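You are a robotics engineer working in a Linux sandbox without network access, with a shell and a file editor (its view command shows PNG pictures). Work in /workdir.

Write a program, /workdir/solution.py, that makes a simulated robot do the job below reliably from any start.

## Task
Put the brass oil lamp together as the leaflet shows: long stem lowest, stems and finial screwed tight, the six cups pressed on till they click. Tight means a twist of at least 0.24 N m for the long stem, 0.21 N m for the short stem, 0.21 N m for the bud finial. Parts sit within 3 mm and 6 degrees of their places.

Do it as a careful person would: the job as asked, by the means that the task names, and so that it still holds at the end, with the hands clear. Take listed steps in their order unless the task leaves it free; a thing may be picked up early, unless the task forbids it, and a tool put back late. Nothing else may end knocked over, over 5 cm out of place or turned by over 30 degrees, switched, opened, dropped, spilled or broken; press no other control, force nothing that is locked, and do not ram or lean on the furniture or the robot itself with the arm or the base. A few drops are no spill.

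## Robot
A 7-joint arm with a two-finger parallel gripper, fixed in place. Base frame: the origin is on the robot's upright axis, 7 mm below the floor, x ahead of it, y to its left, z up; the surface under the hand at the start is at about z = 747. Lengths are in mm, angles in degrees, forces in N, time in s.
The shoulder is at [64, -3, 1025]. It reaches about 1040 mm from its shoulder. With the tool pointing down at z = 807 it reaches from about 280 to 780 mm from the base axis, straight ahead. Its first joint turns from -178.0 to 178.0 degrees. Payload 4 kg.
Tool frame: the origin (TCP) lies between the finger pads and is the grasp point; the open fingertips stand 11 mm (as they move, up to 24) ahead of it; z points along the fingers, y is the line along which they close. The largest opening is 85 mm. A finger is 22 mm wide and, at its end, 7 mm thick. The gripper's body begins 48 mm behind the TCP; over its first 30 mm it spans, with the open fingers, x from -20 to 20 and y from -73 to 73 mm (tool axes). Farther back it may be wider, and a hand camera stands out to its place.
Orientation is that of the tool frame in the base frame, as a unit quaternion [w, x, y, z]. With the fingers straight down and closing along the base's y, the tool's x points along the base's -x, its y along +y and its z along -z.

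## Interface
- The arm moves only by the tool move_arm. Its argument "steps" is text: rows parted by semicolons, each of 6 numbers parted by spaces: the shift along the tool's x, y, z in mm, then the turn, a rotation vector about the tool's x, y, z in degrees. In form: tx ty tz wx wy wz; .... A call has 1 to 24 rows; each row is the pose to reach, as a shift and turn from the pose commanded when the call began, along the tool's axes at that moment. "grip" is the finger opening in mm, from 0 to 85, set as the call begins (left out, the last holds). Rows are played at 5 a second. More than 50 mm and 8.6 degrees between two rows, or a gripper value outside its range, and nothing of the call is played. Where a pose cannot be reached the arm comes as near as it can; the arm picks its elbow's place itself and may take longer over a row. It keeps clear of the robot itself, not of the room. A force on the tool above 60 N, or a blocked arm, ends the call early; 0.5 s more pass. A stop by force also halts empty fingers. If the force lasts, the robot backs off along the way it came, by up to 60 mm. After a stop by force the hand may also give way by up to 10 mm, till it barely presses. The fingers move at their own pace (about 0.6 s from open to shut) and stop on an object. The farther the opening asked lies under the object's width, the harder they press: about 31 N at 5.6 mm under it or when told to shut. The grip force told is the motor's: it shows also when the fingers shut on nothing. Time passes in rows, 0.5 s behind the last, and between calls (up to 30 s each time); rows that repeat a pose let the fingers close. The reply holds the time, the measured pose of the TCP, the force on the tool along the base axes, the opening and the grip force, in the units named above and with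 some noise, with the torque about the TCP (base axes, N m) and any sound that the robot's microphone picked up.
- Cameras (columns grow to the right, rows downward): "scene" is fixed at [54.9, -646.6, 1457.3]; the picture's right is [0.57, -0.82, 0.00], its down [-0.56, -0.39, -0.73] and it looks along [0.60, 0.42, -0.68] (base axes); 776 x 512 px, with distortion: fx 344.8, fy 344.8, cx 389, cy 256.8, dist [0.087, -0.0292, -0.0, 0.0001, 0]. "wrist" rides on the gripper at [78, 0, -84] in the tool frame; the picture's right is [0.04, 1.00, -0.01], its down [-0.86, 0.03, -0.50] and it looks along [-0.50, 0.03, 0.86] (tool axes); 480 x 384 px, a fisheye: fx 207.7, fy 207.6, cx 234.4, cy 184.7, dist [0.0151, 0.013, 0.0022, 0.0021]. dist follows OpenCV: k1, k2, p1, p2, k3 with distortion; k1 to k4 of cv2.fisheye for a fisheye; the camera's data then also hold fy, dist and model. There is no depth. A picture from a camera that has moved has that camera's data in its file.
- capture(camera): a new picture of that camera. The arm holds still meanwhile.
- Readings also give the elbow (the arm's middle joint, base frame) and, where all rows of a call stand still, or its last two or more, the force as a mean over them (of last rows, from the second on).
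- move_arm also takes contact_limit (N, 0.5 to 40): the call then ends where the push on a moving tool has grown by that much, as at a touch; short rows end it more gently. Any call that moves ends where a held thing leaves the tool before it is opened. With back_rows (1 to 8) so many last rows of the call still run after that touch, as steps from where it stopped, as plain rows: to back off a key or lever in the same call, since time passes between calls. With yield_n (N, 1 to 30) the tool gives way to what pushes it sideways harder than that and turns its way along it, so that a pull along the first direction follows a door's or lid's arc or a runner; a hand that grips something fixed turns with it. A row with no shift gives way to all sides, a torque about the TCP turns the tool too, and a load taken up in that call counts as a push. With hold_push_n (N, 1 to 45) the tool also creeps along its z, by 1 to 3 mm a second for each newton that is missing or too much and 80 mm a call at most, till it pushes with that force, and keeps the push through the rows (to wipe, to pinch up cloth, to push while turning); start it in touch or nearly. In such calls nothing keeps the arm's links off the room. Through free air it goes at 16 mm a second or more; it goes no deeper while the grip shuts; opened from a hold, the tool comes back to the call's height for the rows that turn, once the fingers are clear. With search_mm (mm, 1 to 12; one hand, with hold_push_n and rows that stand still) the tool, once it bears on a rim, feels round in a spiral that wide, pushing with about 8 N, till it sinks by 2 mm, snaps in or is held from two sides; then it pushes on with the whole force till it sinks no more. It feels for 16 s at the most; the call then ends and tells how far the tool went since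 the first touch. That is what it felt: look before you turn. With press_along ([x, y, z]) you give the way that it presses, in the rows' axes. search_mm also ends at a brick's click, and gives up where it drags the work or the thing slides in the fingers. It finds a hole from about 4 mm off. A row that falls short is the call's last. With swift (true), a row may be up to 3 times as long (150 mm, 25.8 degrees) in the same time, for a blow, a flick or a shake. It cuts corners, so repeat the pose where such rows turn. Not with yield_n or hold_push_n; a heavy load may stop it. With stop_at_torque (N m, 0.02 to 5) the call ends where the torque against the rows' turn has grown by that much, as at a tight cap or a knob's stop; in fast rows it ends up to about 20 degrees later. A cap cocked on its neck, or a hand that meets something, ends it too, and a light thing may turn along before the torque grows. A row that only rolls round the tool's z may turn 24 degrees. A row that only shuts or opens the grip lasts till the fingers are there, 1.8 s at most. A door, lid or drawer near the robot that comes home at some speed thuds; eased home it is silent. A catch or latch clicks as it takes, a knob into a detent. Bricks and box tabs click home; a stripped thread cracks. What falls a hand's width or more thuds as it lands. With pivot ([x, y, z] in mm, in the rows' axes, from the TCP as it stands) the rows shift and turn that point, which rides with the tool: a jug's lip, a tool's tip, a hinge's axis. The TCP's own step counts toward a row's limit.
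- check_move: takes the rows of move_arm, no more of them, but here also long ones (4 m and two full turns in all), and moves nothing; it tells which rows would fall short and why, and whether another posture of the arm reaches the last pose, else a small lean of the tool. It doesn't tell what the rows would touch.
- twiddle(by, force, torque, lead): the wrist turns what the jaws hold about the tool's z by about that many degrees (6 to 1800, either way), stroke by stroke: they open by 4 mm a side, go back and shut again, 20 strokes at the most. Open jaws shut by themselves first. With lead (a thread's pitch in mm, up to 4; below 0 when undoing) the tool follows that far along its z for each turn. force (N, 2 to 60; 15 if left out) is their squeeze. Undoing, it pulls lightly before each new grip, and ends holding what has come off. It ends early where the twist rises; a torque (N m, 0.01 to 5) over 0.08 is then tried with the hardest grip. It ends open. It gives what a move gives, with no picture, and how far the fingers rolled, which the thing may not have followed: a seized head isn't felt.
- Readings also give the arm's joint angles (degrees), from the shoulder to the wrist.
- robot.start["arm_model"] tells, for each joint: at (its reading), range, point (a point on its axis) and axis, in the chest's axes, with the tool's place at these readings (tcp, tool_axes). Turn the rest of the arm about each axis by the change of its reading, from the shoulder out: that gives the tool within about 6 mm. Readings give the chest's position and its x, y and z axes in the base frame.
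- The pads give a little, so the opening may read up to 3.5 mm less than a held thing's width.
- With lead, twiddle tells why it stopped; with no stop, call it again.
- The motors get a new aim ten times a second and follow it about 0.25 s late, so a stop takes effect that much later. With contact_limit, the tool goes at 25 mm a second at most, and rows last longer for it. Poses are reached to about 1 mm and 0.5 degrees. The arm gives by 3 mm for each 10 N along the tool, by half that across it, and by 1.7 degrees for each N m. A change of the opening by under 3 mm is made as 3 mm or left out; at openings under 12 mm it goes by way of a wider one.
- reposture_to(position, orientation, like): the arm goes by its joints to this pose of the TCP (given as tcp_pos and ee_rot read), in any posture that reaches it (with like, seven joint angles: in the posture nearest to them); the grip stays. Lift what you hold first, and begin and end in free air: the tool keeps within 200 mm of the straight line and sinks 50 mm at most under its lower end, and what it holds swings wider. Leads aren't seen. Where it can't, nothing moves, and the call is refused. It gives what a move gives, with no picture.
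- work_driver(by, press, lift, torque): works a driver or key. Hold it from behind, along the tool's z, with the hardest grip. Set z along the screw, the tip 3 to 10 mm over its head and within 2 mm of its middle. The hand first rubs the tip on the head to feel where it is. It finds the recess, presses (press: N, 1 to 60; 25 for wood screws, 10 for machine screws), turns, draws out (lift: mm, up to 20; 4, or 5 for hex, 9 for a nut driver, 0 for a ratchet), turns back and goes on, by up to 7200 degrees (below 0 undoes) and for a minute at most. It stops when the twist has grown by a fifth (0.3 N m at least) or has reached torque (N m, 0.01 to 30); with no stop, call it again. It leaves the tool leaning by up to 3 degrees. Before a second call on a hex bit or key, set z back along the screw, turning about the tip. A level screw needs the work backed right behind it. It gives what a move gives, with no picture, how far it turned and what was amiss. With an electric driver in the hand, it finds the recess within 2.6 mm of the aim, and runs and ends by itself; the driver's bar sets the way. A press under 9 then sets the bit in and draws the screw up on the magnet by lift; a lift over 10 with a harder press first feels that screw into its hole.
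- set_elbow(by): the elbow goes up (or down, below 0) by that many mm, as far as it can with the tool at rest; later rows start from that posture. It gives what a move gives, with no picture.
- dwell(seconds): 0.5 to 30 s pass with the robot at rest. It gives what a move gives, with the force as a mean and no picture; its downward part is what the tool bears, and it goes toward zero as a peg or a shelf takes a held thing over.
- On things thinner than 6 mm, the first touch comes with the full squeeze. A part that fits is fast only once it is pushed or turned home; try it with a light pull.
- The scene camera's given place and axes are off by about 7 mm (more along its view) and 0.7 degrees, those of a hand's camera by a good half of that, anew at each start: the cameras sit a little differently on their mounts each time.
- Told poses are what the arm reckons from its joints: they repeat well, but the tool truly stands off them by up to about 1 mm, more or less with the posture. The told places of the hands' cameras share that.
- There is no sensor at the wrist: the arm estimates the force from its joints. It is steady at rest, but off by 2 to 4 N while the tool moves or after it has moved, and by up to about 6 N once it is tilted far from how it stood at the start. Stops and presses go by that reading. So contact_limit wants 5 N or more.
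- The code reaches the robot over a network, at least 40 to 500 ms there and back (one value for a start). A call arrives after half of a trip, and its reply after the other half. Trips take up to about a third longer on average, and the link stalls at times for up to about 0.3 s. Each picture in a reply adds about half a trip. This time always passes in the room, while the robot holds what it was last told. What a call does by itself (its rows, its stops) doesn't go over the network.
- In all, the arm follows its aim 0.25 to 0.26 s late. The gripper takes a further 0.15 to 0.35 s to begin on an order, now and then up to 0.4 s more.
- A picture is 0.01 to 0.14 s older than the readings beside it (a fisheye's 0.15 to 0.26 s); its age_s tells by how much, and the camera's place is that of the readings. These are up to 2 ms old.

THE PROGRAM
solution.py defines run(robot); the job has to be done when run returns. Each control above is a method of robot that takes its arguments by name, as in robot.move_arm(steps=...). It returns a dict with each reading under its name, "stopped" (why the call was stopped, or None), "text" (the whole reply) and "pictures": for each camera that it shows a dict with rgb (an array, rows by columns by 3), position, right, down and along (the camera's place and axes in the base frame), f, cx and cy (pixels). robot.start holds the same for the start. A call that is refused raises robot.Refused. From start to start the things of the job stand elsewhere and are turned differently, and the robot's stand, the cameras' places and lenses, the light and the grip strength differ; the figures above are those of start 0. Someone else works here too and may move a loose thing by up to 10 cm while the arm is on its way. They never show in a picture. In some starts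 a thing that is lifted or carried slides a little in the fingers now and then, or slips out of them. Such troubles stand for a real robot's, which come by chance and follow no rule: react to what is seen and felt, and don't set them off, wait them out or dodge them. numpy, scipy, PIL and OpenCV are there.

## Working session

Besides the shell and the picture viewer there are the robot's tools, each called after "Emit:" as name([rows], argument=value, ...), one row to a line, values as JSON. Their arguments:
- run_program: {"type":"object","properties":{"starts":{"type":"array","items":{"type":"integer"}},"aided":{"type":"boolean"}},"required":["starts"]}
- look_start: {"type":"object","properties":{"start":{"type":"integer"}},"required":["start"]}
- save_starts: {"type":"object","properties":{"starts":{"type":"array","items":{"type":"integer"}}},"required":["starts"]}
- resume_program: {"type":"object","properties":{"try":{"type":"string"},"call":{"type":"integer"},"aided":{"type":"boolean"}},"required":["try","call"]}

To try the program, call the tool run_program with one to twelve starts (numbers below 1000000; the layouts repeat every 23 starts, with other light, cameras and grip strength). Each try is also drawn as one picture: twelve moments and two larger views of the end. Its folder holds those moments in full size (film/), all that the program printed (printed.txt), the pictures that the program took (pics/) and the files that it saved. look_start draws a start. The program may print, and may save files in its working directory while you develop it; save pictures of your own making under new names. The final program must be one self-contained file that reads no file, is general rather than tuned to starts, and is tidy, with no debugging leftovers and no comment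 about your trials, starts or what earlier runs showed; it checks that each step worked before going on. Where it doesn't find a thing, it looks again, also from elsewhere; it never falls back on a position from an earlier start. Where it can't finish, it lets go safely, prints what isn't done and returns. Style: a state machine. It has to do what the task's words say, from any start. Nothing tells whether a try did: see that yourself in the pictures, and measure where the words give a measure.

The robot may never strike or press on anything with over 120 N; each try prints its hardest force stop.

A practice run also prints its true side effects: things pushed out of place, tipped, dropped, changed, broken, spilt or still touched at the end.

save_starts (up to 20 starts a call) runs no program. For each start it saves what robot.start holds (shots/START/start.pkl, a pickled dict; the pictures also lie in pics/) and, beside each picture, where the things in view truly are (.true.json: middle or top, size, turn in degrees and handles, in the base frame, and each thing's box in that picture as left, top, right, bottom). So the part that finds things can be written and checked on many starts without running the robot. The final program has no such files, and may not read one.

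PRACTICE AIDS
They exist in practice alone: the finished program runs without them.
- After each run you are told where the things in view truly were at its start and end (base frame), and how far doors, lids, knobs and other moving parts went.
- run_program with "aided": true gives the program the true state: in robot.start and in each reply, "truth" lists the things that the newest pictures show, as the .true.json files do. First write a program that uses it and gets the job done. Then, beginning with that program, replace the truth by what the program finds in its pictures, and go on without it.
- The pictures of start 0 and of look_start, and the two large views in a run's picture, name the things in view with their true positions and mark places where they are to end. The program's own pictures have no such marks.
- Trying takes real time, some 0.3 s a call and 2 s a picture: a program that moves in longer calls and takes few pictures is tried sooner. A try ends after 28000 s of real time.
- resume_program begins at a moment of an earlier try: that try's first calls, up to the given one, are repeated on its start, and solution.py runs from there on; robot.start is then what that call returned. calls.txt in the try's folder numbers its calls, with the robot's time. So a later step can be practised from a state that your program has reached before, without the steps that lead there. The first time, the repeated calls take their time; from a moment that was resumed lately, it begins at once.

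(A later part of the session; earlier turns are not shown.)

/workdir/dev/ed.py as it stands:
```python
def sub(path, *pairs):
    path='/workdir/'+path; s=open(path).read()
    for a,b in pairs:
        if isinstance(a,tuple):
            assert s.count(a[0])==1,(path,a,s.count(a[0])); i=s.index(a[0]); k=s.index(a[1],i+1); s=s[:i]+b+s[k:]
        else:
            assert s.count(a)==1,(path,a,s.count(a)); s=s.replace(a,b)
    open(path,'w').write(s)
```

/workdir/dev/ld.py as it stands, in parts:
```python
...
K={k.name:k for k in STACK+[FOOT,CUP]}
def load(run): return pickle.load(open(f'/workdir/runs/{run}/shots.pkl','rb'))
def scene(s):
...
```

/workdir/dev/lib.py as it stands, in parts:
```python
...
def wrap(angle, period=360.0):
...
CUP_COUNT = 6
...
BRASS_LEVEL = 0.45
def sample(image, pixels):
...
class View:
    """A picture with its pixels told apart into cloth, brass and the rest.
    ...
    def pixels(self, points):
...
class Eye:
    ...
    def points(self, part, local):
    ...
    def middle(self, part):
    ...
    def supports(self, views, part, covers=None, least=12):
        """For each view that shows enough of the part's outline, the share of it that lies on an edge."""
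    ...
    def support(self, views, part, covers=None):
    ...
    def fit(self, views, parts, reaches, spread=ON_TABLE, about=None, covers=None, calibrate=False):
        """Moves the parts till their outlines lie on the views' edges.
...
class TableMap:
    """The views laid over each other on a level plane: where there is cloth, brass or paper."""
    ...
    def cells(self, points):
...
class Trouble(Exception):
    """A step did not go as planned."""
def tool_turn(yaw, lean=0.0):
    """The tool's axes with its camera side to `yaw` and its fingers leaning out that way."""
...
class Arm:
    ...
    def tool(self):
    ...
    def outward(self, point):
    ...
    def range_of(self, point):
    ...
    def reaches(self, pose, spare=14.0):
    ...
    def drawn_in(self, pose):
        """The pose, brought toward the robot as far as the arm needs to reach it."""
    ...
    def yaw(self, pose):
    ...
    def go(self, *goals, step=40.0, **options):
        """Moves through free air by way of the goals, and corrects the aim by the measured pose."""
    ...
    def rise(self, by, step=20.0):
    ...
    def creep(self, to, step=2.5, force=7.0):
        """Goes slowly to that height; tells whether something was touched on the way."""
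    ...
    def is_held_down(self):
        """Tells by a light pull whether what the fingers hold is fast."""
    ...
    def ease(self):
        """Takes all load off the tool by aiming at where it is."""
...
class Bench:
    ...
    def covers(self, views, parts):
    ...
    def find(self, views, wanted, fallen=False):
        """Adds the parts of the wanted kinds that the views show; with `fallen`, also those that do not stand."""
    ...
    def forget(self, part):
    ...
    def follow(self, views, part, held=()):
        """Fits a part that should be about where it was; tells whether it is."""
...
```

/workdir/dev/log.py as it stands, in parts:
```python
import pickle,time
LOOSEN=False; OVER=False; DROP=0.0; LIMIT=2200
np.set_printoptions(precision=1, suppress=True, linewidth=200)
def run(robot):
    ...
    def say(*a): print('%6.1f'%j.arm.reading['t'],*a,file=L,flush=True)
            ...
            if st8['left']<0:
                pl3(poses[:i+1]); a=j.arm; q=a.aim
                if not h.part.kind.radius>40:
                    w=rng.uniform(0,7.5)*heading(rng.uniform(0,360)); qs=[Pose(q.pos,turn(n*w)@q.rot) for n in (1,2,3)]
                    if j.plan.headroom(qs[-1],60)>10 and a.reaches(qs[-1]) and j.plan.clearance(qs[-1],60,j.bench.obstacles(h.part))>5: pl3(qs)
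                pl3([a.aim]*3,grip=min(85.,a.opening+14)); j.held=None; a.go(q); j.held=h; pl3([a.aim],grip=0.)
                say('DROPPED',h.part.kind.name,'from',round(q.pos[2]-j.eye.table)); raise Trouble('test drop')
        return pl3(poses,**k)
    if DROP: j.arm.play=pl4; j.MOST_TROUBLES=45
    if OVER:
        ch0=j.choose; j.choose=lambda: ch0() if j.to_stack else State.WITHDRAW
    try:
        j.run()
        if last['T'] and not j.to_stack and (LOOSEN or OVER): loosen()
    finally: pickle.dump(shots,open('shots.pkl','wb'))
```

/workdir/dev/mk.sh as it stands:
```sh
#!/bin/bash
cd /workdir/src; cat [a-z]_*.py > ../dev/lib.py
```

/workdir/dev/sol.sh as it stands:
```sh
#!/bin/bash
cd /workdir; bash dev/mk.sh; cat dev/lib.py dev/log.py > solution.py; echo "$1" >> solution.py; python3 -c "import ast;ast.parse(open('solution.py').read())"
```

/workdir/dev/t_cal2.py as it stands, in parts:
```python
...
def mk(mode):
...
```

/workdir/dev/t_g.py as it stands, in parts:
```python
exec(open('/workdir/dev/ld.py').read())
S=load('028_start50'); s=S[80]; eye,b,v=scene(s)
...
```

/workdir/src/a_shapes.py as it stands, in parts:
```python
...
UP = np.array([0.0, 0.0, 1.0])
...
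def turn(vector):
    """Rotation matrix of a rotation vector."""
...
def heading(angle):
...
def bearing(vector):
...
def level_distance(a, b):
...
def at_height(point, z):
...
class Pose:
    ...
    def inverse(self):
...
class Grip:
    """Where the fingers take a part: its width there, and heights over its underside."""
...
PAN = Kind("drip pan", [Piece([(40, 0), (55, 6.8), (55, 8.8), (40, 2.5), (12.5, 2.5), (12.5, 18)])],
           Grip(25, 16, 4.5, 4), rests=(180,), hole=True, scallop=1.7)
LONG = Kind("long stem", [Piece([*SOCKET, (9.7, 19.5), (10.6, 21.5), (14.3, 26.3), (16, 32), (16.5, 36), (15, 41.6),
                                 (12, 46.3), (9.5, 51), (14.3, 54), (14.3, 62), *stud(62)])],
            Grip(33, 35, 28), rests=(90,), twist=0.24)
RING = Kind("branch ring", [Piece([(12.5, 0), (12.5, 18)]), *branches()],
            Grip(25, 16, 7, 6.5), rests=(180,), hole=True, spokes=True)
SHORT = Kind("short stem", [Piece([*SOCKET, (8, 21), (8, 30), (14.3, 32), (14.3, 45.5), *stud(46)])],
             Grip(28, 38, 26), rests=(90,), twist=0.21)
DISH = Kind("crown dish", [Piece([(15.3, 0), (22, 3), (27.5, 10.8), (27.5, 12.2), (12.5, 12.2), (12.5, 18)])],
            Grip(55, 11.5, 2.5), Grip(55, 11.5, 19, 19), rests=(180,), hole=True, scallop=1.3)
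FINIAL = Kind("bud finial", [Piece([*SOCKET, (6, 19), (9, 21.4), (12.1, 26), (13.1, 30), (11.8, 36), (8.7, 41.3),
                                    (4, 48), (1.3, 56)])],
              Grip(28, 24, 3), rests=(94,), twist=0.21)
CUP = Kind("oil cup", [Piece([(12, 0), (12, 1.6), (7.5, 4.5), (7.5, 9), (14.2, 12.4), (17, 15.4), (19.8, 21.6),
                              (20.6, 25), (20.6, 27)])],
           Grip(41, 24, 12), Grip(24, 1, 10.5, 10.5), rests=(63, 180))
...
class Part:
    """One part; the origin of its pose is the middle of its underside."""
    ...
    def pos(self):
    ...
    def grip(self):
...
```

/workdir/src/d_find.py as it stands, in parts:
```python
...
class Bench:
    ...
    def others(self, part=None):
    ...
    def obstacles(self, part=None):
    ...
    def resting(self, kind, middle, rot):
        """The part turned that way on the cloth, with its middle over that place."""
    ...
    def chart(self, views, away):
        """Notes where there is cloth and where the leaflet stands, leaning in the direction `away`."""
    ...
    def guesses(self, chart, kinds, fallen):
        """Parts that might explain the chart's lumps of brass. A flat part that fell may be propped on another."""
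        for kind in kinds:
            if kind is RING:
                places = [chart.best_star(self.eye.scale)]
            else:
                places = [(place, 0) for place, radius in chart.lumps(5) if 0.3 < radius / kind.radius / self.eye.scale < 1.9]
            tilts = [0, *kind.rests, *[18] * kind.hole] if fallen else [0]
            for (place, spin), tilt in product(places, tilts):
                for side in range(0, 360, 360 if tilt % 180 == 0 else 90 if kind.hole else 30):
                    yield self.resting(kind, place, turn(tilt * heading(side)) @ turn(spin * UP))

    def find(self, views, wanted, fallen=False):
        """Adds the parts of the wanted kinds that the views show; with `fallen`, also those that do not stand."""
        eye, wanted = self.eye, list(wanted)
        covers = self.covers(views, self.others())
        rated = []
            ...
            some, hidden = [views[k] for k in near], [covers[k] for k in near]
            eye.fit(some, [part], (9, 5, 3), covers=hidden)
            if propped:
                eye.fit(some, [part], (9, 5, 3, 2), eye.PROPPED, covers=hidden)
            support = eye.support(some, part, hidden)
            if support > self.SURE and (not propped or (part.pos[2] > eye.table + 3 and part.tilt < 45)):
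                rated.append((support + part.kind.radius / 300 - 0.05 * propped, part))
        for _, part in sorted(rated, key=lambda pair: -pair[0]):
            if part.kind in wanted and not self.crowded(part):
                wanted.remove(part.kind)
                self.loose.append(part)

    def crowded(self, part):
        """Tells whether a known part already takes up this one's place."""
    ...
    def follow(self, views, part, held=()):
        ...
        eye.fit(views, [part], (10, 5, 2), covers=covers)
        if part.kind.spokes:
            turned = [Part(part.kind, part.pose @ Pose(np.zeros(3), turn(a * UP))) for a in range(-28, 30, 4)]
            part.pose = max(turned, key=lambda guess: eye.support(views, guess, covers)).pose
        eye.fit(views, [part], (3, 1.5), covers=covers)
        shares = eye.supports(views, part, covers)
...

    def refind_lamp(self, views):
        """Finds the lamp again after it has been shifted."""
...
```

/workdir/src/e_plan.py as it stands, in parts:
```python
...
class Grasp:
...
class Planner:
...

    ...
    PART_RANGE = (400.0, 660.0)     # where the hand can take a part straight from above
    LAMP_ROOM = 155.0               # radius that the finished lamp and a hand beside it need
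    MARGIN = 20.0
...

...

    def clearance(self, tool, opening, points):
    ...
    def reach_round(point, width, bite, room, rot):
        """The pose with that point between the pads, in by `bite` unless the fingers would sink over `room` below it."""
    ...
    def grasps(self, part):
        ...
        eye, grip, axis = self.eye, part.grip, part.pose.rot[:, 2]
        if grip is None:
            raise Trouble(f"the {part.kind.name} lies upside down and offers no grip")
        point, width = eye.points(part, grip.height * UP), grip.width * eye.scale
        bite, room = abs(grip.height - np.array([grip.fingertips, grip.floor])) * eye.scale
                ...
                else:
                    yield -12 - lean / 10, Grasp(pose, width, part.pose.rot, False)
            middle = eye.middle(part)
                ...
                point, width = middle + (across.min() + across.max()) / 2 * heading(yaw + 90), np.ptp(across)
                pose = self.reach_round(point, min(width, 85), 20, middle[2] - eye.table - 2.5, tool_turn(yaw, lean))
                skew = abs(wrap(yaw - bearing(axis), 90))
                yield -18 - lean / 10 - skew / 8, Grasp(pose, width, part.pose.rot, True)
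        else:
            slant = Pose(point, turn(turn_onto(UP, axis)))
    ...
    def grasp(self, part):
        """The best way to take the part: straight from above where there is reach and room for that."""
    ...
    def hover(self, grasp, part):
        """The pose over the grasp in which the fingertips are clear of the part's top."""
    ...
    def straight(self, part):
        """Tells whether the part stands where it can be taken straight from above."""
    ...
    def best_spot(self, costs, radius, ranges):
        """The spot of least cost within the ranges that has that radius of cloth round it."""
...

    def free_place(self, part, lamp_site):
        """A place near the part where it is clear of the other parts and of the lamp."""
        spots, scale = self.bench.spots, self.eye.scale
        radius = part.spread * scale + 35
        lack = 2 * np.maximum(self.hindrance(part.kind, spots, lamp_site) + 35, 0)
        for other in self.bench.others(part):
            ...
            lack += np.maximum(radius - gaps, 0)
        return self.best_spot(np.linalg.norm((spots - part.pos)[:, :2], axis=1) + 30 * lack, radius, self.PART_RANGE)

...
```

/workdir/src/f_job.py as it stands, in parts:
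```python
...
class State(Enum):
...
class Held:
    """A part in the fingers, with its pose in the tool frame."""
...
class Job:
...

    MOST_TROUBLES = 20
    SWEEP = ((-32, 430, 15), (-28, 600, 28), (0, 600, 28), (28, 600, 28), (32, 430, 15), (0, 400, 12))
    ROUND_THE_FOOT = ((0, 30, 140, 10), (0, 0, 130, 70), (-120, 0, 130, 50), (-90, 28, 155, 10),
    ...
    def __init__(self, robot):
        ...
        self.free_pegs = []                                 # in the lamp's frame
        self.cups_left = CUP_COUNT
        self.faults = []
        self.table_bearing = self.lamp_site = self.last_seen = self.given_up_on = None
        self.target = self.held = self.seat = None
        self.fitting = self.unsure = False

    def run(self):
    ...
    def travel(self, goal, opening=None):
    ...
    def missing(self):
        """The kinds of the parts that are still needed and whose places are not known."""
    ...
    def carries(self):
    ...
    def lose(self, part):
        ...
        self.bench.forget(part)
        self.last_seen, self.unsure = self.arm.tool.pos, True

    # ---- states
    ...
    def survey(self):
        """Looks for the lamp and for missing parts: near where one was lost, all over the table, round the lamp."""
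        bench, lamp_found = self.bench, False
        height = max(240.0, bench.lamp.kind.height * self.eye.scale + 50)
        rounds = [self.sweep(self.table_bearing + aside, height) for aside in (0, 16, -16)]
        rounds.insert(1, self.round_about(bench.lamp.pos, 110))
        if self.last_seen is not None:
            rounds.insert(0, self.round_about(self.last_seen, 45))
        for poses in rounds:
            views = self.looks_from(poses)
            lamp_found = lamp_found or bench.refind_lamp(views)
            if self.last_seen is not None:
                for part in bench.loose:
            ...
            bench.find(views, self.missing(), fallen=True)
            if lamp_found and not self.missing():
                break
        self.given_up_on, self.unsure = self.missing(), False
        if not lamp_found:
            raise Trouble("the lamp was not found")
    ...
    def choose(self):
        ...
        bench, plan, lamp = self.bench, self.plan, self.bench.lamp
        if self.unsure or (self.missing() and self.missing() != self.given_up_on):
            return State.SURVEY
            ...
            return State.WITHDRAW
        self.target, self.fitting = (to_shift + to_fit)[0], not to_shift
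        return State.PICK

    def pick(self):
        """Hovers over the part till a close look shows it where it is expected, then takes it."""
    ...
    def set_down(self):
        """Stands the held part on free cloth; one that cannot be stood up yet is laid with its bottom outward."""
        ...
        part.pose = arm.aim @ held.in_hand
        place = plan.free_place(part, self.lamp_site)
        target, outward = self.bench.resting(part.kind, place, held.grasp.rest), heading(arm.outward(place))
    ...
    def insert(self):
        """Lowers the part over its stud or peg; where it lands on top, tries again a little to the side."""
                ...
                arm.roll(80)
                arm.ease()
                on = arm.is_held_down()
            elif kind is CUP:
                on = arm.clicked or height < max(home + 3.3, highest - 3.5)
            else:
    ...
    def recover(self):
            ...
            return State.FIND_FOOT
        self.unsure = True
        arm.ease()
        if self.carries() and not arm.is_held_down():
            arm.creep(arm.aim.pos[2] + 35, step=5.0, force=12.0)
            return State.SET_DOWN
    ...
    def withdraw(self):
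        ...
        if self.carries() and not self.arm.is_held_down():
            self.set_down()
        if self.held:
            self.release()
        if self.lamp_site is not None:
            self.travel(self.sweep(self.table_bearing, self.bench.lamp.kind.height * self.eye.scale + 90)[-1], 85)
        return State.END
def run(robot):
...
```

```bash
cd /workdir && python3 - <<'E'
exec(open('dev/ed.py').read())
sub('src/a_shapes.py',
("Grip(25, 16, 4.5, 4), rests=(180,), hole","Grip(25, 16, 4.5, 4), hole"),
("Grip(25, 16, 7, 6.5), rests=(180,), hole","Grip(25, 16, 7, 6.5), hole"))
sub('src/e_plan.py',
("    LAMP_ROOM =","    LYING_RANGE = (520.0, 680.0)    # where it can lean both ways, to stand a part up\n    LAMP_ROOM ="),
("    def free_place(self, part, lamp_site):","    def free_place(self, part, lamp_site, upright):"),
("        return self.best_spot(np.linalg.norm((spots - part.pos)[:, :2], axis=1) + 30 * lack, radius, self.PART_RANGE)",
 "        costs = np.linalg.norm((spots - part.pos)[:, :2], axis=1) + 30 * lack\n        return self.best_spot(costs, radius, self.PART_RANGE if upright else self.LYING_RANGE)"),
("        radius = part.spread * scale + 35\n","        radius = part.spread * scale + (35 if upright else 55)\n"),
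("yield -12 - lean / 10, Grasp","yield -18 - lean / 10, Grasp"),
("yield -18 - lean / 10 - skew","yield -24 - lean / 10 - skew"),
)
sub('src/d_find.py',
(("        if part.kind.spokes:","        eye.fit(views, [part], (3, 1.5)"),'''        for angles in (range(-28, 30, 4), range(-120, 240, 60)) if part.kind.spokes else ():
            turned = {angle: Part(part.kind, part.pose @ Pose(np.zeros(3), turn(angle * UP))) for angle in angles}
            part.pose = turned[max(angles, key=lambda a: eye.support(views, turned[a], covers) - 0.1 * (abs(a) > 30))].pose
'''))
sub('src/f_job.py',
("plan.free_place(part, self.lamp_site)","plan.free_place(part, self.lamp_site, upright=held.grasp.rest[2, 2] > 0.99)"),
("        self.fitting = self.unsure = False","        self.fitting = self.lamp_in_doubt = False"),
("        self.last_seen, self.unsure = self.arm.tool.pos, True\n","        self.last_seen = self.arm.tool.pos\n        self.lamp_in_doubt |= part is self.bench.lamp\n"),
("        bench, lamp_found = self.bench, False\n","        bench = self.bench\n"),
("        if self.last_seen is not None:\n            rounds.insert(0,","        if self.last_seen is not None and not self.lamp_in_doubt:\n            rounds.insert(0,"),
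("            lamp_found = lamp_found or bench.refind_lamp(views)\n","            self.lamp_in_doubt = self.lamp_in_doubt and not bench.refind_lamp(views)\n"),
("            if lamp_found and not self.missing():","            if not self.lamp_in_doubt and not self.missing():"),
("        self.given_up_on, self.unsure = self.missing(), False\n        if not lamp_found:","        self.given_up_on = self.missing()\n        if self.lamp_in_doubt:"),
("        if self.unsure or (","        if self.lamp_in_doubt or ("),
("        self.unsure = True\n        arm.ease()\n        if self.carries() and not arm.is_held_down():\n","        arm.ease()\n        if self.carries() and not arm.is_held_down():\n            self.lamp_in_doubt = True\n"),
)
sub('dev/log.py',
("LOOSEN=False;","LOOSEN=False; DRILL=0;"),
("    try:\n        j.run()\n","""    if DRILL:
        j.MOST_TROUBLES=99; todo=[DISH,RING,PAN,DISH,LONG,RING,PAN,DISH,SHORT,RING,PAN,FINIAL,CUP,DISH,RING,PAN,CUP,CUP][:DRILL]; ch0=j.choose; cnt=[0]
        def ch1():
            last['s']='CHOOSE'; b=j.bench
            if j.lamp_in_doubt or (j.missing() and j.missing()!=j.given_up_on): return State.SURVEY
            if level_distance(b.lamp.pos,j.lamp_site)>25: return ch0()
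            bad=[p for p in b.loose if p.tilt>1 or p.pos[2]>j.eye.table+3]; cnt[0]+=1
            if bad and cnt[0]<8: j.target,j.fitting=max(bad,key=lambda p:p.kind.hole),False
            else:
                while todo and not [p for p in b.loose if p.kind is todo[0]]: todo.pop(0)
                if not todo or cnt[0]>12: return State.WITHDRAW
                j.target=[p for p in b.loose if p.kind is todo[0]][0]; j.fitting=j.plan.straight(j.target)
                if j.fitting and j.target.kind is DISH and len(todo)>DRILL-9:
                    todo.pop(0); cnt[0]=0; a=j.arm; p=j.target; out=a.outward(p.pos); pt=j.eye.points(p,11.5*UP)
                    G=[j.plan.reach_round(pt,55,9,12,tool_turn(out+y,45)) for y in range(-90,91,15)]
                    g=max((g for g in G if a.reaches(g)),key=lambda g:j.plan.clearance(g,72,b.obstacles(p)))
                    j.travel(j.plan.hover(g,p),72); a.creep(g.pos[2],step=5.); a.grip(0); j.held=Held(p,a.tool.inverse()@p.pose,Grasp(g,55,np.eye(3),False)); a.rise(130)
                    c=at_height(j.plan.free_place(p,j.lamp_site,True),j.eye.table+135); out=a.outward(c)
                    Q=[Pose(c,tool_turn(out+y,-85)) for y in range(-180,180,15)]
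                    q=max((q for q in Q if a.reaches(q)),key=lambda q:min(j.plan.clearance(q,72,b.obstacles(p)),40)-abs(a.yaw(q))/50)
                    j.travel(q); a.grip(75); j.held=None; a.rise(60); a.go(Pose(a.aim.pos,tool_turn(bearing(q.rot[:,1])+90))); say('DROPPED flipped dish'); raise Trouble('test flip')
            say('==',j.target.kind.name,j.fitting); return State.PICK
        def al1():
            last['s']='ALIGN'; a=j.arm; h=j.held; todo.pop(0); cnt[0]=0
            O=[p for p in j.bench.others(h.part) if 380<a.range_of(p.pos)<680]; o=O[rng.integers(len(O))]
            c=j.eye.middle(o)+rng.uniform(.25,.9)*(h.part.kind.radius+o.kind.radius)*heading(rng.uniform(0,360)); P_=j.bench.obstacles(h.part)
            z=P_[np.linalg.norm((P_-c)[:,:2],axis=1)<h.part.kind.radius+25][:,2].max()+rng.uniform(25,70)+h.in_hand.pos[2]
            j.travel(a.drawn_in(Pose(at_height(c,z),tool_turn(a.outward(c))))); a.grip(a.opening+14); a.grip(0); say('DROPPED',h.part.kind.name,'on',o.kind.name); raise Trouble('test drop')
        j.choose,j.align=ch1,al1
    try:
        j.run()
"""))
E
bash dev/sol.sh "DRILL=18; LIMIT=2500"
```

```text
(no output)
```

Emit:
run_program(starts=[60,61], aided=true)

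```text
start 60: the program ran to its end; ended at 1526 s after 1055 calls; force stops 0; side effects: none; picture: runs/033_start60/film.png
truly, at the start (base frame, mm): lamp foot middle [663.0, 317.0, 774.0], turned -86.0 degrees; drip pan middle [597.0, 488.0, 749.0], turned -70.0 degrees; branch ring middle [748.0, 538.0, 749.0], turned -102.0 degrees; crown dish middle [574.0, 65.0, 749.0], turned -68.0 degrees; long stem middle [500.0, 478.0, 785.0], turned -74.0 degrees; short stem middle [608.0, 669.0, 777.0], turned -81.0 degrees; bud finial middle [696.0, 34.0, 768.0], turned -135.0 degrees; oil cup middle [537.0, 139.0, 754.0], turned -109.0 degrees; oil cup middle [787.0, 135.0, 754.0], turned -49.0 degrees; oil cup middle [439.0, 92.0, 754.0], turned -120.0 degrees; oil cup middle [698.0, 171.0, 754.0], turned -92.0 degrees; oil cup middle [430.0, 174.0, 754.0], turned -69.0 degrees; oil cup middle [642.0, 73.0, 754.0], turned -93.0 degrees
truly, at the end (base frame, mm): lamp foot middle [474.0, 329.0, 774.0], turned -144.0 degrees; drip pan middle [721.0, 101.0, 749.0], turned -43.0 degrees; branch ring middle [450.0, -100.0, 749.0], turned -103.0 degrees; crown dish middle [392.0, 83.0, 749.0], turned -118.0 degrees; long stem middle [662.0, 266.0, 785.0], turned -87.0 degrees; short stem middle [630.0, 170.0, 777.0], turned -126.0 degrees; bud finial middle [718.0, 21.0, 768.0], turned -39.0 degrees; oil cup middle [542.0, 137.0, 754.0], turned -109.0 degrees; oil cup middle [507.0, 60.0, 754.0], turned 94.0 degrees; oil cup middle [549.0, -11.0, 754.0], turned -44.0 degrees; oil cup middle [608.0, -141.0, 754.0], turned 46.0 degrees; oil cup middle [421.0, 173.0, 754.0], turned -70.0 degrees; oil cup middle [638.0, 30.0, 754.0], turned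 22.0 degrees
FIND_FOOT: the views of the lamp foot do not agree
SLIDE: stopped in row 14: the held thing left the tool; the commanded pose is now the measured one
CHOOSE: test flip
ALIGN: test drop
ALIGN: test drop
CHOOSE: test flip
ALIGN: test drop
PICK: the fingers met something on their way down to the long stem
ALIGN: test drop
ALIGN: test drop
CHOOSE: test flip
ALIGN: test drop
ALIGN: test drop
ALIGN: test drop
ALIGN: test drop
ALIGN: test drop
ALIGN: test drop
ALIGN: test drop
ALIGN: test drop
ALIGN: test drop
ALIGN: test drop
Not done: the drip pan is not on; the long stem is not on; the branch ring is not on; the short stem is not on; the crown dish is not on; the bud finial is not on; 6 of the cups are not on

start 61: the program ran to its end; ended at 2558 s after 1868 calls; force stops 0; side effects: oil cup2 on the floor; picture: runs/033_start61/film.png
truly, at the start (base frame, mm): lamp foot middle [595.0, 260.0, 777.0], turned -118.0 degrees; drip pan middle [766.0, 492.0, 753.0], turned -88.0 degrees; branch ring middle [525.0, 412.0, 753.0], turned 151.0 degrees; crown dish middle [775.0, 57.0, 753.0], turned -103.0 degrees; long stem middle [586.0, 559.0, 787.0], turned -79.0 degrees; short stem middle [478.0, 535.0, 780.0], turned -66.0 degrees; bud finial middle [750.0, 0.0, 771.0], turned -82.0 degrees; oil cup middle [461.0, 126.0, 757.0], turned -67.0 degrees; oil cup middle [454.0, 43.0, 757.0], turned -93.0 degrees; oil cup middle [502.0, -33.0, 757.0], turned -49.0 degrees; oil cup middle [662.0, 124.0, 757.0], turned -60.0 degrees; oil cup middle [637.0, 22.0, 757.0], turned -53.0 degrees; oil cup middle [576.0, -69.0, 757.0], turned -78.0 degrees
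truly, at the end (base frame, mm): lamp foot middle [532.0, 221.0, 777.0], turned -117.0 degrees; drip pan middle [659.0, -205.0, 753.0], turned -143.0 degrees; branch ring middle [706.0, 64.0, 753.0], turned 104.0 degrees; crown dish middle [665.0, 225.0, 753.0], turned 159.0 degrees; long stem middle [451.0, -120.0, 787.0], turned 82.0 degrees; short stem middle [580.0, 407.0, 780.0], turned -72.0 degrees; bud finial middle [641.0, -299.0, 771.0], turned 146.0 degrees; oil cup middle [701.0, -113.0, 757.0], turned -93.0 degrees; oil cup middle [529.0, -259.0, 757.0], turned -71.0 degrees; oil cup middle [500.0, 409.0, 757.0], turned 79.0 degrees; oil cup middle [370.0, 421.0, 757.0], turned 2.0 degrees; oil cup middle [435.0, 405.0, 757.0], turned -166.0 degrees
CHOOSE: test flip
ALIGN: test drop
ALIGN: test drop
CHOOSE: test flip
ALIGN: test drop
ALIGN: test drop
ALIGN: test drop
CHOOSE: test flip
ALIGN: test drop
PICK: the oil cup is no longer in its place
PICK: the oil cup is out of reach
ALIGN: test drop
ALIGN: test drop
PICK: the oil cup is out of reach
ALIGN: test drop
PICK: the oil cup is out of reach
PICK: the oil cup is out of reach
ALIGN: test drop
PICK: the oil cup is out of reach
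PICK: the oil cup is out of reach
ALIGN: test drop
ALIGN: test drop
PICK: the oil cup is out of reach
ALIGN: test drop
PICK: the oil cup is out of reach
ALIGN: test drop
PICK: the oil cup is out of reach
PICK: the oil cup is out of reach
PICK: the oil cup is out of reach
PICK: the oil cup is out of reach
ALIGN: test drop
PICK: the oil cup is out of reach
PICK: the oil cup is out of reach
Not done: the drip pan is not on; the long stem is not on; the branch ring is not on; the short stem is not on; the crown dish is not on; the bud finial is not on; 6 of the cups are not on
```

```bash
cd /workdir; cat > dev/dr.sh <<'E'
#!/bin/bash
for r in "$@"; do echo == $r; grep "DROPPED\|missing\|TROUBLE" /workdir/runs/$r/log.txt | grep -v "TROUBLE test" | sed "s/array//g; s/missing \[\]//; s/[][(),']//g; s/\.[0-9]*//g; s/  */ /g; s/; the commanded pose is now the measured one//; s/oil //g; s/drip //g; s/branch //g; s/crown //g" | cut -c1-200; done
E
bash dev/dr.sh 033_start60; bash dev/dr.sh 033_start61 | head -48
```

```text
== 033_start60
 42 FIND_FOOT TROUBLE the views of the lamp foot do not agree 675 277 876 open 85
 85 lying truly #28
 124 SLIDE TROUBLE stopped in row 14: the held thing left the tool 544 344 811 open 0
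 140 lying truly #39
 176 DROPPED flipped dish
 188 lying dish 180 563 32 750 truly dish 180 562 32 749 #46
 218 lying truly #53
 256 DROPPED ring on dish
 268 lying ring 7 581 -133 758 truly ring 8 581 -134 759 #62
 310 DROPPED pan on dish
 322 lying truly #71
 345 DROPPED flipped dish
 360 lying dish 180 611 -25 750 truly dish 180 611 -25 749 #75
 391 lying truly #82
 410 DROPPED long stem on cup
 422 lying cup 63 705 151 758 long stem 90 729 45 758 truly long stem 95 729 45 756 cup 62 706 151 756 #88
 453 PICK TROUBLE the fingers met something on their way down to the long stem 730 45 779 open 85
 491 lying long stem 90 711 73 758 truly long stem 87 720 45 757 #106
 588 lying long stem 90 665 272 758 truly long stem 87 668 273 757 #134
 625 lying long stem 90 639 269 758 truly long stem 87 639 269 757 #141
 666 DROPPED ring on cup
 678 lying cup 63 737 174 758 truly cup 62 738 174 756 #150
 720 lying cup 63 601 -140 758 truly cup 63 600 -141 756 #157
 752 DROPPED pan on cup
 778 lying pan 22 474 165 766 truly pan 24 474 164 766 #172
 825 DROPPED flipped dish
 839 lying dish 180 627 -75 750 truly dish 180 626 -76 749 #179
 873 lying truly #186
 914 DROPPED short stem on pan
 978 missing short stem lying truly short stem 98 509 -39 756 #217
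 993 DROPPED ring on pan
1059 missing short stem lying ring 17 523 -2 779 truly ring 17 522 -3 778 short stem 90 509 -39 757 #245
1090 DROPPED pan on cup
1102 lying pan 18 556 87 764 short stem 90 482 12 756 truly pan 20 556 87 764 short stem 91 482 12 754 #254
1164 DROPPED bud finial on short stem
1176 lying bud finial 94 835 253 754 truly bud finial 94 835 252 754 #266
1209 lying bud finial 94 730 18 754 truly bud finial 94 730 17 754 #271
1270 DROPPED cup on cup
1283 lying cup 63 463 196 758 truly cup 62 464 197 756 #283
1325 DROPPED dish on cup
1337 lying truly #292
1352 DROPPED ring on cup
1382 lying ring 13 483 203 765 truly ring 13 484 203 764 cup 21 435 172 757 #304
1413 DROPPED pan on cup
1425 lying truly #313
1438 DROPPED cup on bud finial
1450 lying cup 63 676 54 758 truly cup 62 675 53 756 #319
1484 DROPPED cup on ring
1497 lying cup 63 484 -46 758 truly cup 67 485 -47 756 #328
== 033_start61
 43 lying truly #14
 123 DROPPED flipped dish
 135 lying truly #27
 155 DROPPED ring on cup
 186 lying cup 63 464 68 761 truly cup 62 466 67 760 #39
 246 DROPPED pan on cup
 258 lying truly #51
 282 DROPPED flipped dish
 294 lying truly #55
 336 DROPPED long stem on cup
 349 lying cup 63 437 -241 761 long stem 90 481 -132 761 truly long stem 95 481 -133 759 cup 62 437 -242 760 #64
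 416 DROPPED ring on cup
 428 lying ring 16 546 -41 774 truly ring 17 547 -42 774 cup 8 504 -34 759 #76
 468 DROPPED pan on short stem
 480 lying truly #85
 505 DROPPED flipped dish
 517 lying truly #89
 539 DROPPED short stem on cup
 551 lying short stem 90 571 -79 759 cup 63 227 206 761 truly short stem 91 572 -80 758 cup 180 -248 268 17 #95
 592 lying cup 63 227 206 761 short stem 90 616 384 759 truly short stem 91 616 384 758 cup 180 -248 268 17 #102
 597 PICK TROUBLE the cup is no longer in its place 227 200 826 open 54
 649 lying short stem 90 616 384 759 cup 180 1068 370 758 truly short stem 91 616 384 758 cup 180 -248 268 17 #123
 671 PICK TROUBLE the cup is out of reach 574 410 858 open 37
 742 missing cup lying truly cup 180 -248 268 17 #152
 761 DROPPED ring on short stem
 833 missing cup lying truly cup 180 -248 268 17 #180
 870 DROPPED pan on cup
 921 lying cup 180 1067 371 758 truly cup 180 -248 268 17 #205
 921 PICK TROUBLE the cup is out of reach 357 266 985 open 84
 991 missing cup lying truly cup 180 -248 268 17 #231
1010 DROPPED bud finial on cup
1083 missing cup lying cup 63 522 -255 761 bud finial 94 365 -241 757 truly bud finial 94 366 -242 757 cup 62 522 -256 760 cup 180 -248 268 17 #259
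1175 lying bud finial 94 621 -304 758 cup 63 998 58 761 truly bud finial 93 622 -305 757 cup 180 -248 268 17 #285
1200 PICK TROUBLE the cup is out of reach 636 -312 840 open 37
1254 lying cup 180 1068 370 758 truly cup 180 -248 268 17 #308
1254 PICK TROUBLE the cup is out of reach 357 266 984 open 85
1323 missing cup lying truly cup 180 -248 268 17 #334
1340 DROPPED cup on lamp foot
1393 lying cup 180 331 312 758 cup 63 1001 58 761 truly cup 180 -248 268 17 cup 180 332 313 757 #356
1434 lying cup 63 1001 58 761 cup 63 379 413 761 truly cup 180 -248 268 17 cup 67 379 413 760 #363
1434 PICK TROUBLE the cup is out of reach 290 319 896 open 85
1486 lying cup 63 378 413 761 cup 63 1054 376 761 truly cup 180 -248 268 17 cup 67 379 413 760 #383
1507 PICK TROUBLE the cup is out of reach 385 424 812 open 48
1578 missing cup lying truly cup 180 -248 268 17 #412
1599 DROPPED dish on lamp foot
1669 missing cup lying truly cup 180 -248 268 17 #440
1685 DROPPED ring on cup
```

```bash
cd /workdir && cat > dev/t_s.py <<'E'
exec(open('/workdir/dev/ld.py').read())
import time; cv2.setNumThreads(1)
for run in sys.argv[1:]:
    S=load(run); ok=0; t0=time.time(); n=0; sup=[]
    for i in range(1,len(S)-4):
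        if not(S[i]['state']=='SURVEY' and S[i-1]['state']!='SURVEY'): continue
        G=S[i:i+4]
        if any(s['state']!='SURVEY' for s in G): continue
        eye,b,_=scene(G[-1]); V=[View(dict(s['lens'],rgb=cv2.imdecode(s['png'],1)),eye.seat,Pose(*s['tool']),s['opening']) for s in G]
        T=[]
        for s in S[i:i+6][::-1]:
            if s['state']=='SURVEY' or not s['held']:
                for t in s['T']:
                    if t['name'] in K and t['name']!='lamp foot' and eye.table-5<t['centre'][2]<eye.table+60 and level_distance(t['centre'],b.lamp.pos)>30 and not any(u['name']==t['name'] and (t['name']!='oil cup' or level_distance(u['centre'],t['centre'])<15) for u in T): T.append(t)
        c=np.mean([s['tool'][0] for s in G],0)
        for p in b.loose:
            if level_distance(p.pos,c)<170 and not b.follow(V,p): b.forget(p)
        M=[t for t in T if not any(p.kind.name==t['name'] and (p.kind is not CUP or level_distance(eye.middle(p),t['centre'])<15) for p in b.loose)]
        k=len(b.loose); b.find(V,[K[t['name']] for t in M],fallen=True); n+=1
        for t in M:
            F=[p for p in b.loose[k:] if p.kind.name==t['name']]; p=min(F,key=lambda p:level_distance(eye.middle(p),t['centre'])) if F else None
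            if p and level_distance(eye.middle(p),t['centre'])<4 and abs(p.tilt-t['tilt'])<8: ok+=1; sup.append(eye.support(V,p,b.covers(V,b.others(p))))
            else: print(run,i,t['name'],t['tilt'],t['centre'],'dist %d'%level_distance(c,t['centre']),'->',p and (round(p.tilt),eye.middle(p),round(eye.support(V,p,b.covers(V,b.others(p))),2)))
    print(run,'ok',ok,'cpu/round %.1f'%((time.time()-t0)/max(n,1)),np.round(sorted(sup)[:6],2).tolist(),flush=True)
E
cat > dev/t_s.sh <<'E'
cd /workdir; bash dev/mk.sh; export OMP_NUM_THREADS=1
python3 dev/t_s.py 033_start60 032_start57 032_start58 > /tmp/s1 2>&1 & python3 dev/t_s.py 033_start61 032_start59 > /tmp/s2 2>&1; wait; cat /tmp/s1 /tmp/s2
E
bash dev/t_s.sh
```

```text
033_start60 92 long stem 87 [720.0, 45.0, 757.0] dist 36 -> None
033_start60 108 long stem 87 [668.0, 273.0, 757.0] dist 62 -> None
033_start60 162 oil cup 0 [431.0, 173.0, 754.0] dist 20 -> None
033_start60 191 short stem 98 [509.0, -39.0, 756.0] dist 45 -> None
033_start60 219 branch ring 17 [522.0, -3.0, 778.0] dist 50 -> None
033_start60 219 short stem 90 [509.0, -39.0, 757.0] dist 45 -> None
033_start60 262 bud finial 94 [730.0, 17.0, 754.0] dist 183 -> (94, array([835.4, 253.9, 754.9]), 0.97)
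033_start60 294 oil cup 21 [435.0, 172.0, 757.0] dist 12 -> None
033_start60 309 oil cup 0 [421.0, 173.0, 754.0] dist 255 -> None
033_start60 ok 24 cpu/round 1.9 [0.68, 0.7, 0.75, 0.81, 0.89, 0.9]
032_start57 ok 24 cpu/round 1.8 [0.74, 0.86, 0.9, 0.9, 0.91, 0.91]
032_start58 ok 13 cpu/round 1.4 [0.75, 0.76, 0.8, 0.81, 0.86, 0.88]
033_start61 29 oil cup 62 [466.0, 67.0, 760.0] dist 76 -> None
033_start61 ok 27 cpu/round 2.0 [0.75, 0.79, 0.8, 0.8, 0.84, 0.84]
032_start59 48 long stem 87 [763.0, -140.0, 762.0] dist 153 -> None
032_start59 48 oil cup 62 [519.0, -332.0, 761.0] dist 268 -> None
032_start59 342 oil cup 158 [474.0, 264.0, 765.0] dist 69 -> (63, array([ 856.8, -122.8,  761.9]), 0.69)
032_start59 347 oil cup 158 [474.0, 264.0, 765.0] dist 454 -> None
032_start59 ok 33 cpu/round 1.1 [0.82, 0.82, 0.83, 0.87, 0.88, 0.88]
```

```bash
cd /workdir && cat dev/dbg.py | head -30; cat > dev/t_v.py <<'E'
exec(open('/workdir/dev/ld.py').read())
rows=[]
for a in sys.argv[1:]:
    run,i,x,y=a.split(':'); S=load(run); row=[]
    for s in S[int(i):int(i)+4]:
        eye,b,v=scene(s); u=v.pixels(np.array([float(x),float(y),eye.table+12]))
        M=np.float32([[3,0,150-3*u[0]],[0,3,110-3*u[1]]]); im=cv2.warpAffine(v.lens['rgb'],M,(300,220),flags=cv2.INTER_CUBIC)
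        m=cv2.warpAffine(v.brass*v.open,M,(300,220))>BRASS_LEVEL; im[m&~ndimage.binary_erosion(m)]=(0,255,255); row.append(im)
    rows.append(np.hstack(row))
cv2.imwrite('/tmp/m.png',np.vstack(rows)[...,::-1])
E
python3 dev/t_v.py 033_start60:92:720:45 033_start60:108:668:273 033_start60:219:522:-3 033_start61:29:466:67 032_start59:342:474:264
```

```text
def overlay(eye,v,parts,size=300,cover=0.0,label=''):
    U=np.concatenate([v.pixels(eye.skin([p])) for p in parts]); U=np.clip(U,0,[480,384])
    c=(U.max(0)+U.min(0))/2; h=(U.max(0)-U.min(0)).max()/2+8; z=size/2/h
    rgb=(v.lens['rgb'][:,:,::-1]/255.)**.8*255
    rgb[...,2]+=40*(1-v.open)
    im=cv2.warpAffine(np.clip(rgb,0,255).astype(np.uint8),np.array([[z,0,size/2-c[0]*z],[0,z,size/2-c[1]*z]]),(size,size),flags=cv2.INTER_CUBIC)
    P=lambda u:tuple(np.round((u-c)*z+size/2).astype(int))
    for p in parts:
        for u in eye.outline(v,p,cover)[1]: cv2.circle(im,P(u),1,(255,0,255),-1)
        for u in eye.matches(v,p,1.5,cover)[1]: cv2.circle(im,P(u),1,(255,255,0),-1)
    cv2.putText(im,label,(3,14),0,.45,(255,255,255))
    return im
def sheet(o,n=6,name='/tmp/m.png'):
    o=list(o); o+=[o[0]*0]*(-len(o)%n); cv2.imwrite(name,np.vstack([np.hstack(o[i:i+n]) for i in range(0,len(o),n)]))
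```

View /tmp/m.png

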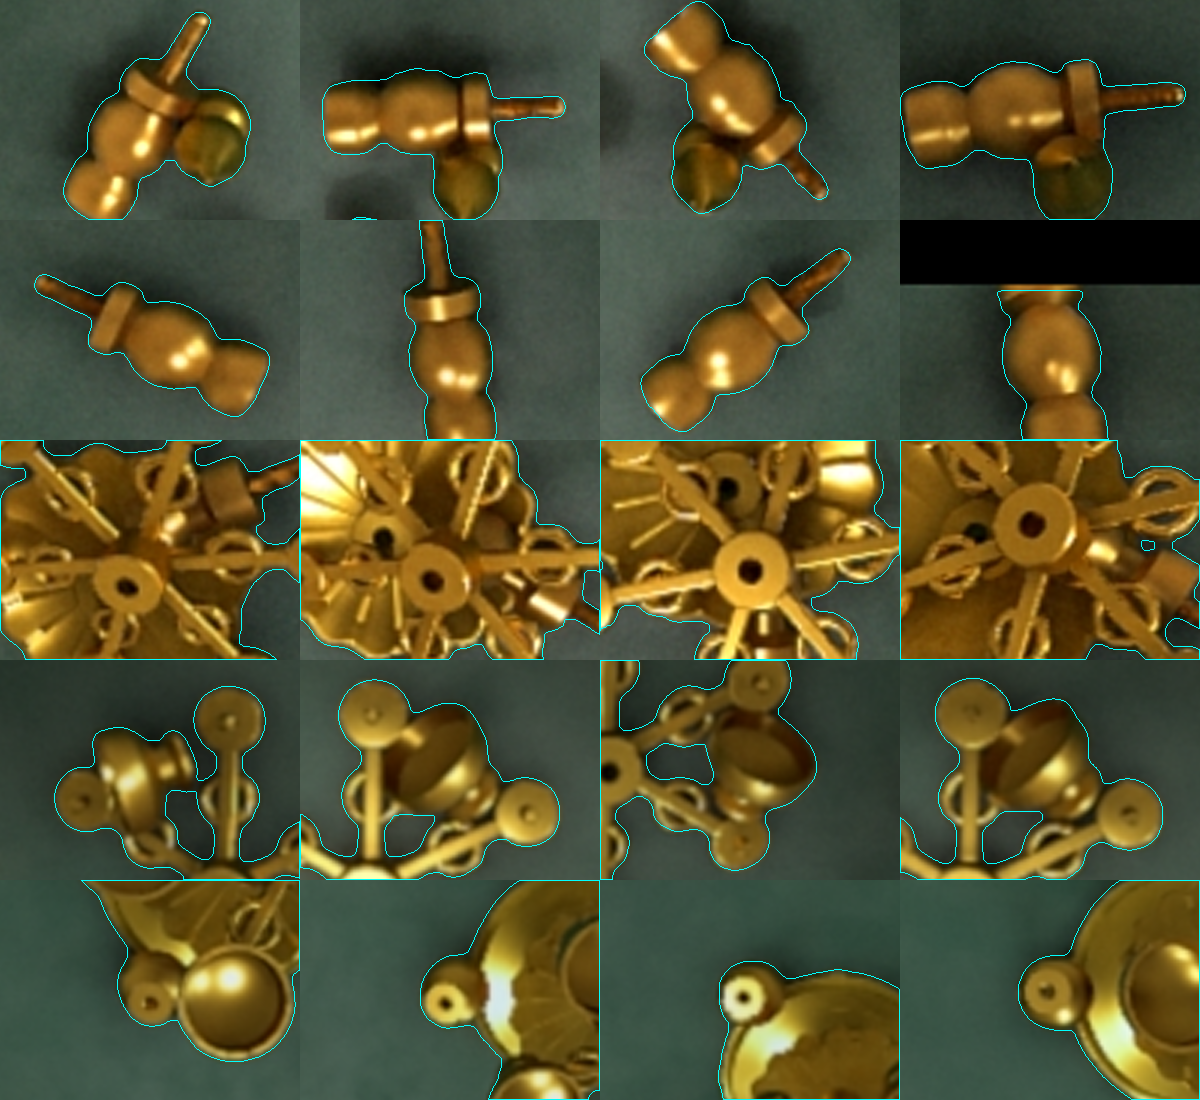

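```bash
cd /workdir && python3 - <<'E'
exec(open('dev/ed.py').read())
sub('src/d_find.py',
("                    yield self.resting(kind, place, turn(tilt * heading(side)) @ turn(spin * UP))\n",
'''                    rot = turn(tilt * heading(side)) @ turn(spin * UP)
                    yield self.resting(kind, place + rot[:, 2] * max(kind.height / 2 - kind.grip.height, 0), rot)
'''),
("            eye.fit(some, [part], (9, 5, 3), covers=hidden)\n","            eye.fit(some, [part], (14, 9, 5, 3) if part.lying else (9, 5, 3), covers=hidden)\n"),
("            if part.kind in wanted and not self.crowded(part):\n                wanted.remove(part.kind)\n                self.loose.append(part)\n",
'''            if part.kind in lacking and self.on_cloth(part) and not self.crowded(part):
                lacking.remove(part.kind)
                self.loose.append(part)
        if fallen and 0 < len(lacking) < len(wanted):
            self.find(views, lacking, fallen)

    def on_cloth(self, part):
        return not len(self.spots) or np.linalg.norm((self.spots - self.eye.middle(part))[:, :2], axis=1).min() < 10
'''),
("        eye, wanted = self.eye, list(wanted)\n","        eye, lacking = self.eye, list(wanted)\n"),
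)
sub('src/e_plan.py',
('''                pose = self.reach_round(point, min(width, 85), 20, middle[2] - eye.table - 2.5, tool_turn(yaw, lean))
                skew = abs(wrap(yaw - bearing(axis), 90))
                yield -24 - lean / 10 - skew / 8, Grasp(pose, width, part.pose.rot, True)
''','''                if width < 80:
                    pose = self.reach_round(point, width, 20, middle[2] - eye.table - 2.5, tool_turn(yaw, lean))
                    skew = abs(wrap(yaw - bearing(axis), 90))
                    yield -24 - lean / 10 - skew / 8, Grasp(pose, width, part.pose.rot, True)
'''),
('''        if grip is None:
            raise Trouble(f"the {part.kind.name} lies upside down and offers no grip")
''',''))
E
bash dev/t_s.sh; cat > dev/t_c.py <<'E'
exec(open('/workdir/dev/ld.py').read())
ims=[]
for run in sys.argv[1:]:
    S=load(run); n=max(i for i,s in enumerate(S) if s['state']=='FIND_FOOT')+1; eye,b,_=scene(S[n])
    V=[View(dict(s['lens'],rgb=cv2.imdecode(s['png'],1)),eye.seat,Pose(*s['tool']),s['opening']) for s in S[n-14:n]]
    b.chart(V,bearing(b.lamp.pos-[64,0,0])); c=TableMap(V,eye.table)
    w=sum(sample(v.open,v.pixels(c.grid)) for v in V)[...,None]; im=(sum(sample(v.lens['rgb']*v.open[...,None],v.pixels(c.grid)) for v in V)/(w+1e-3)).astype(np.uint8)
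    im[c.cells(b.spots)]=(255,255,255); im[c.cells(b.leaflet[::27])]=(255,0,0)
    for p in ((856.8,-122.8),(227,206),(1068,370),(998,58)): cv2.circle(im,tuple(int(q) for q in c.cells(np.array(p))[::-1]),6,(255,0,255),2)
    ims.append(im[400:,200:880])
cv2.imwrite('/tmp/m.png',np.hstack(ims)[...,::-1])
E
python3 dev/t_c.py 033_start61 032_start59
```

```text
033_start60 162 oil cup 0 [431.0, 173.0, 754.0] dist 20 -> None
033_start60 191 short stem 98 [509.0, -39.0, 756.0] dist 45 -> None
033_start60 219 branch ring 17 [522.0, -3.0, 778.0] dist 50 -> None
033_start60 219 short stem 90 [509.0, -39.0, 757.0] dist 45 -> None
033_start60 262 bud finial 94 [730.0, 17.0, 754.0] dist 183 -> (94, array([835.4, 253.9, 754.9]), 0.97)
033_start60 294 oil cup 21 [435.0, 172.0, 757.0] dist 12 -> (0, array([439.1, 172.9, 755.2]), 0.68)
033_start60 309 oil cup 0 [421.0, 173.0, 754.0] dist 255 -> None
033_start60 ok 26 cpu/round 2.1 [0.7, 0.73, 0.75, 0.81, 0.89, 0.9]
032_start57 ok 24 cpu/round 2.1 [0.74, 0.86, 0.9, 0.91, 0.91, 0.91]
032_start58 ok 13 cpu/round 1.4 [0.75, 0.76, 0.8, 0.81, 0.85, 0.88]
033_start61 ok 28 cpu/round 2.2 [0.75, 0.79, 0.8, 0.84, 0.85, 0.86]
032_start59 323 oil cup 63 [402.0, 380.0, 761.0] dist 37 -> (63, array([519.2, 119.3, 761.9]), 0.94)
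032_start59 342 oil cup 158 [474.0, 264.0, 765.0] dist 69 -> (63, array([ 856.6, -120.5,  761.9]), 0.65)
032_start59 347 oil cup 158 [474.0, 264.0, 765.0] dist 454 -> None
032_start59 ok 34 cpu/round 1.2 [0.71, 0.82, 0.82, 0.83, 0.87, 0.88]
```

View /tmp/m.png

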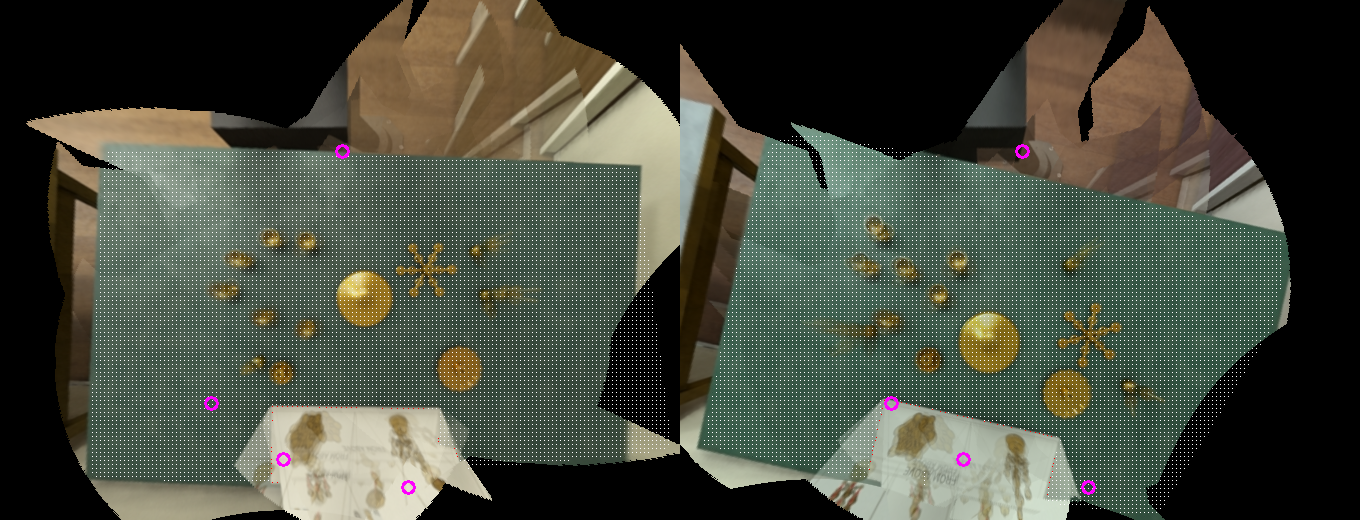

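```bash
cd /workdir && python3 - <<'E'
exec(open('dev/ed.py').read())
sub('src/d_find.py',
("        return not len(self.spots) or np.linalg.norm((self.spots - self.eye.middle(part))[:, :2], axis=1).min() < 10\n",
 "        inner = self.spots[self.spot_room > 20]\n        return not len(inner) or np.linalg.norm((inner - self.eye.middle(part))[:, :2], axis=1).min() < 10\n"),
("            support = eye.support(some, part, hidden)\n","            shares = eye.supports(some, part, hidden)\n            support = np.mean(shares or 0)\n"),
("support + part.kind.radius / 300 -","support + 0.03 * len(shares) + part.kind.radius / 300 -"),
)
sub('src/f_job.py',
("    MOST_TROUBLES = 20\n","    MOST_TROUBLES, MOST_PICKS = 20, 80\n"),
("        self.cups_left = CUP_COUNT\n","        self.cups_left, self.picks = CUP_COUNT, 0\n"),
("""        self.target, self.fitting = (to_shift + to_fit)[0], not to_shift
        return State.PICK
""","""        self.target, self.fitting = (to_shift + to_fit)[0], not to_shift
        self.picks += 1
        return State.PICK if self.picks <= self.MOST_PICKS else State.WITHDRAW
"""),
("""            self.set_down()
        if self.held:""","""            try:
                self.set_down()
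            except Trouble:
                self.arm.creep(self.eye.table + 20, step=5.0)
        if self.held:"""),
)
sub('dev/log.py',("j.MOST_TROUBLES=45","j.MOST_TROUBLES=45; j.MOST_PICKS=200"),("j.MOST_TROUBLES=99","j.MOST_TROUBLES=99; j.MOST_PICKS=200"))
E
bash dev/t_s.sh | grep -v "033_start60 \(162\|191\|219\|262\|294\|309\)"; bash dev/sol.sh "DROP=0.4; LIMIT=3200"
```

```text
033_start60 ok 26 cpu/round 2.1 [0.7, 0.73, 0.75, 0.81, 0.89, 0.9]
032_start57 ok 24 cpu/round 2.0 [0.74, 0.86, 0.9, 0.91, 0.91, 0.91]
032_start58 ok 13 cpu/round 1.5 [0.75, 0.76, 0.8, 0.81, 0.85, 0.88]
033_start61 ok 28 cpu/round 2.2 [0.75, 0.79, 0.8, 0.84, 0.85, 0.86]
032_start59 342 oil cup 158 [474.0, 264.0, 765.0] dist 69 -> (63, array([473.2, 260.4, 761.9]), 0.65)
032_start59 347 oil cup 158 [474.0, 264.0, 765.0] dist 454 -> None
032_start59 ok 35 cpu/round 1.2 [0.71, 0.82, 0.82, 0.83, 0.87, 0.88]
```

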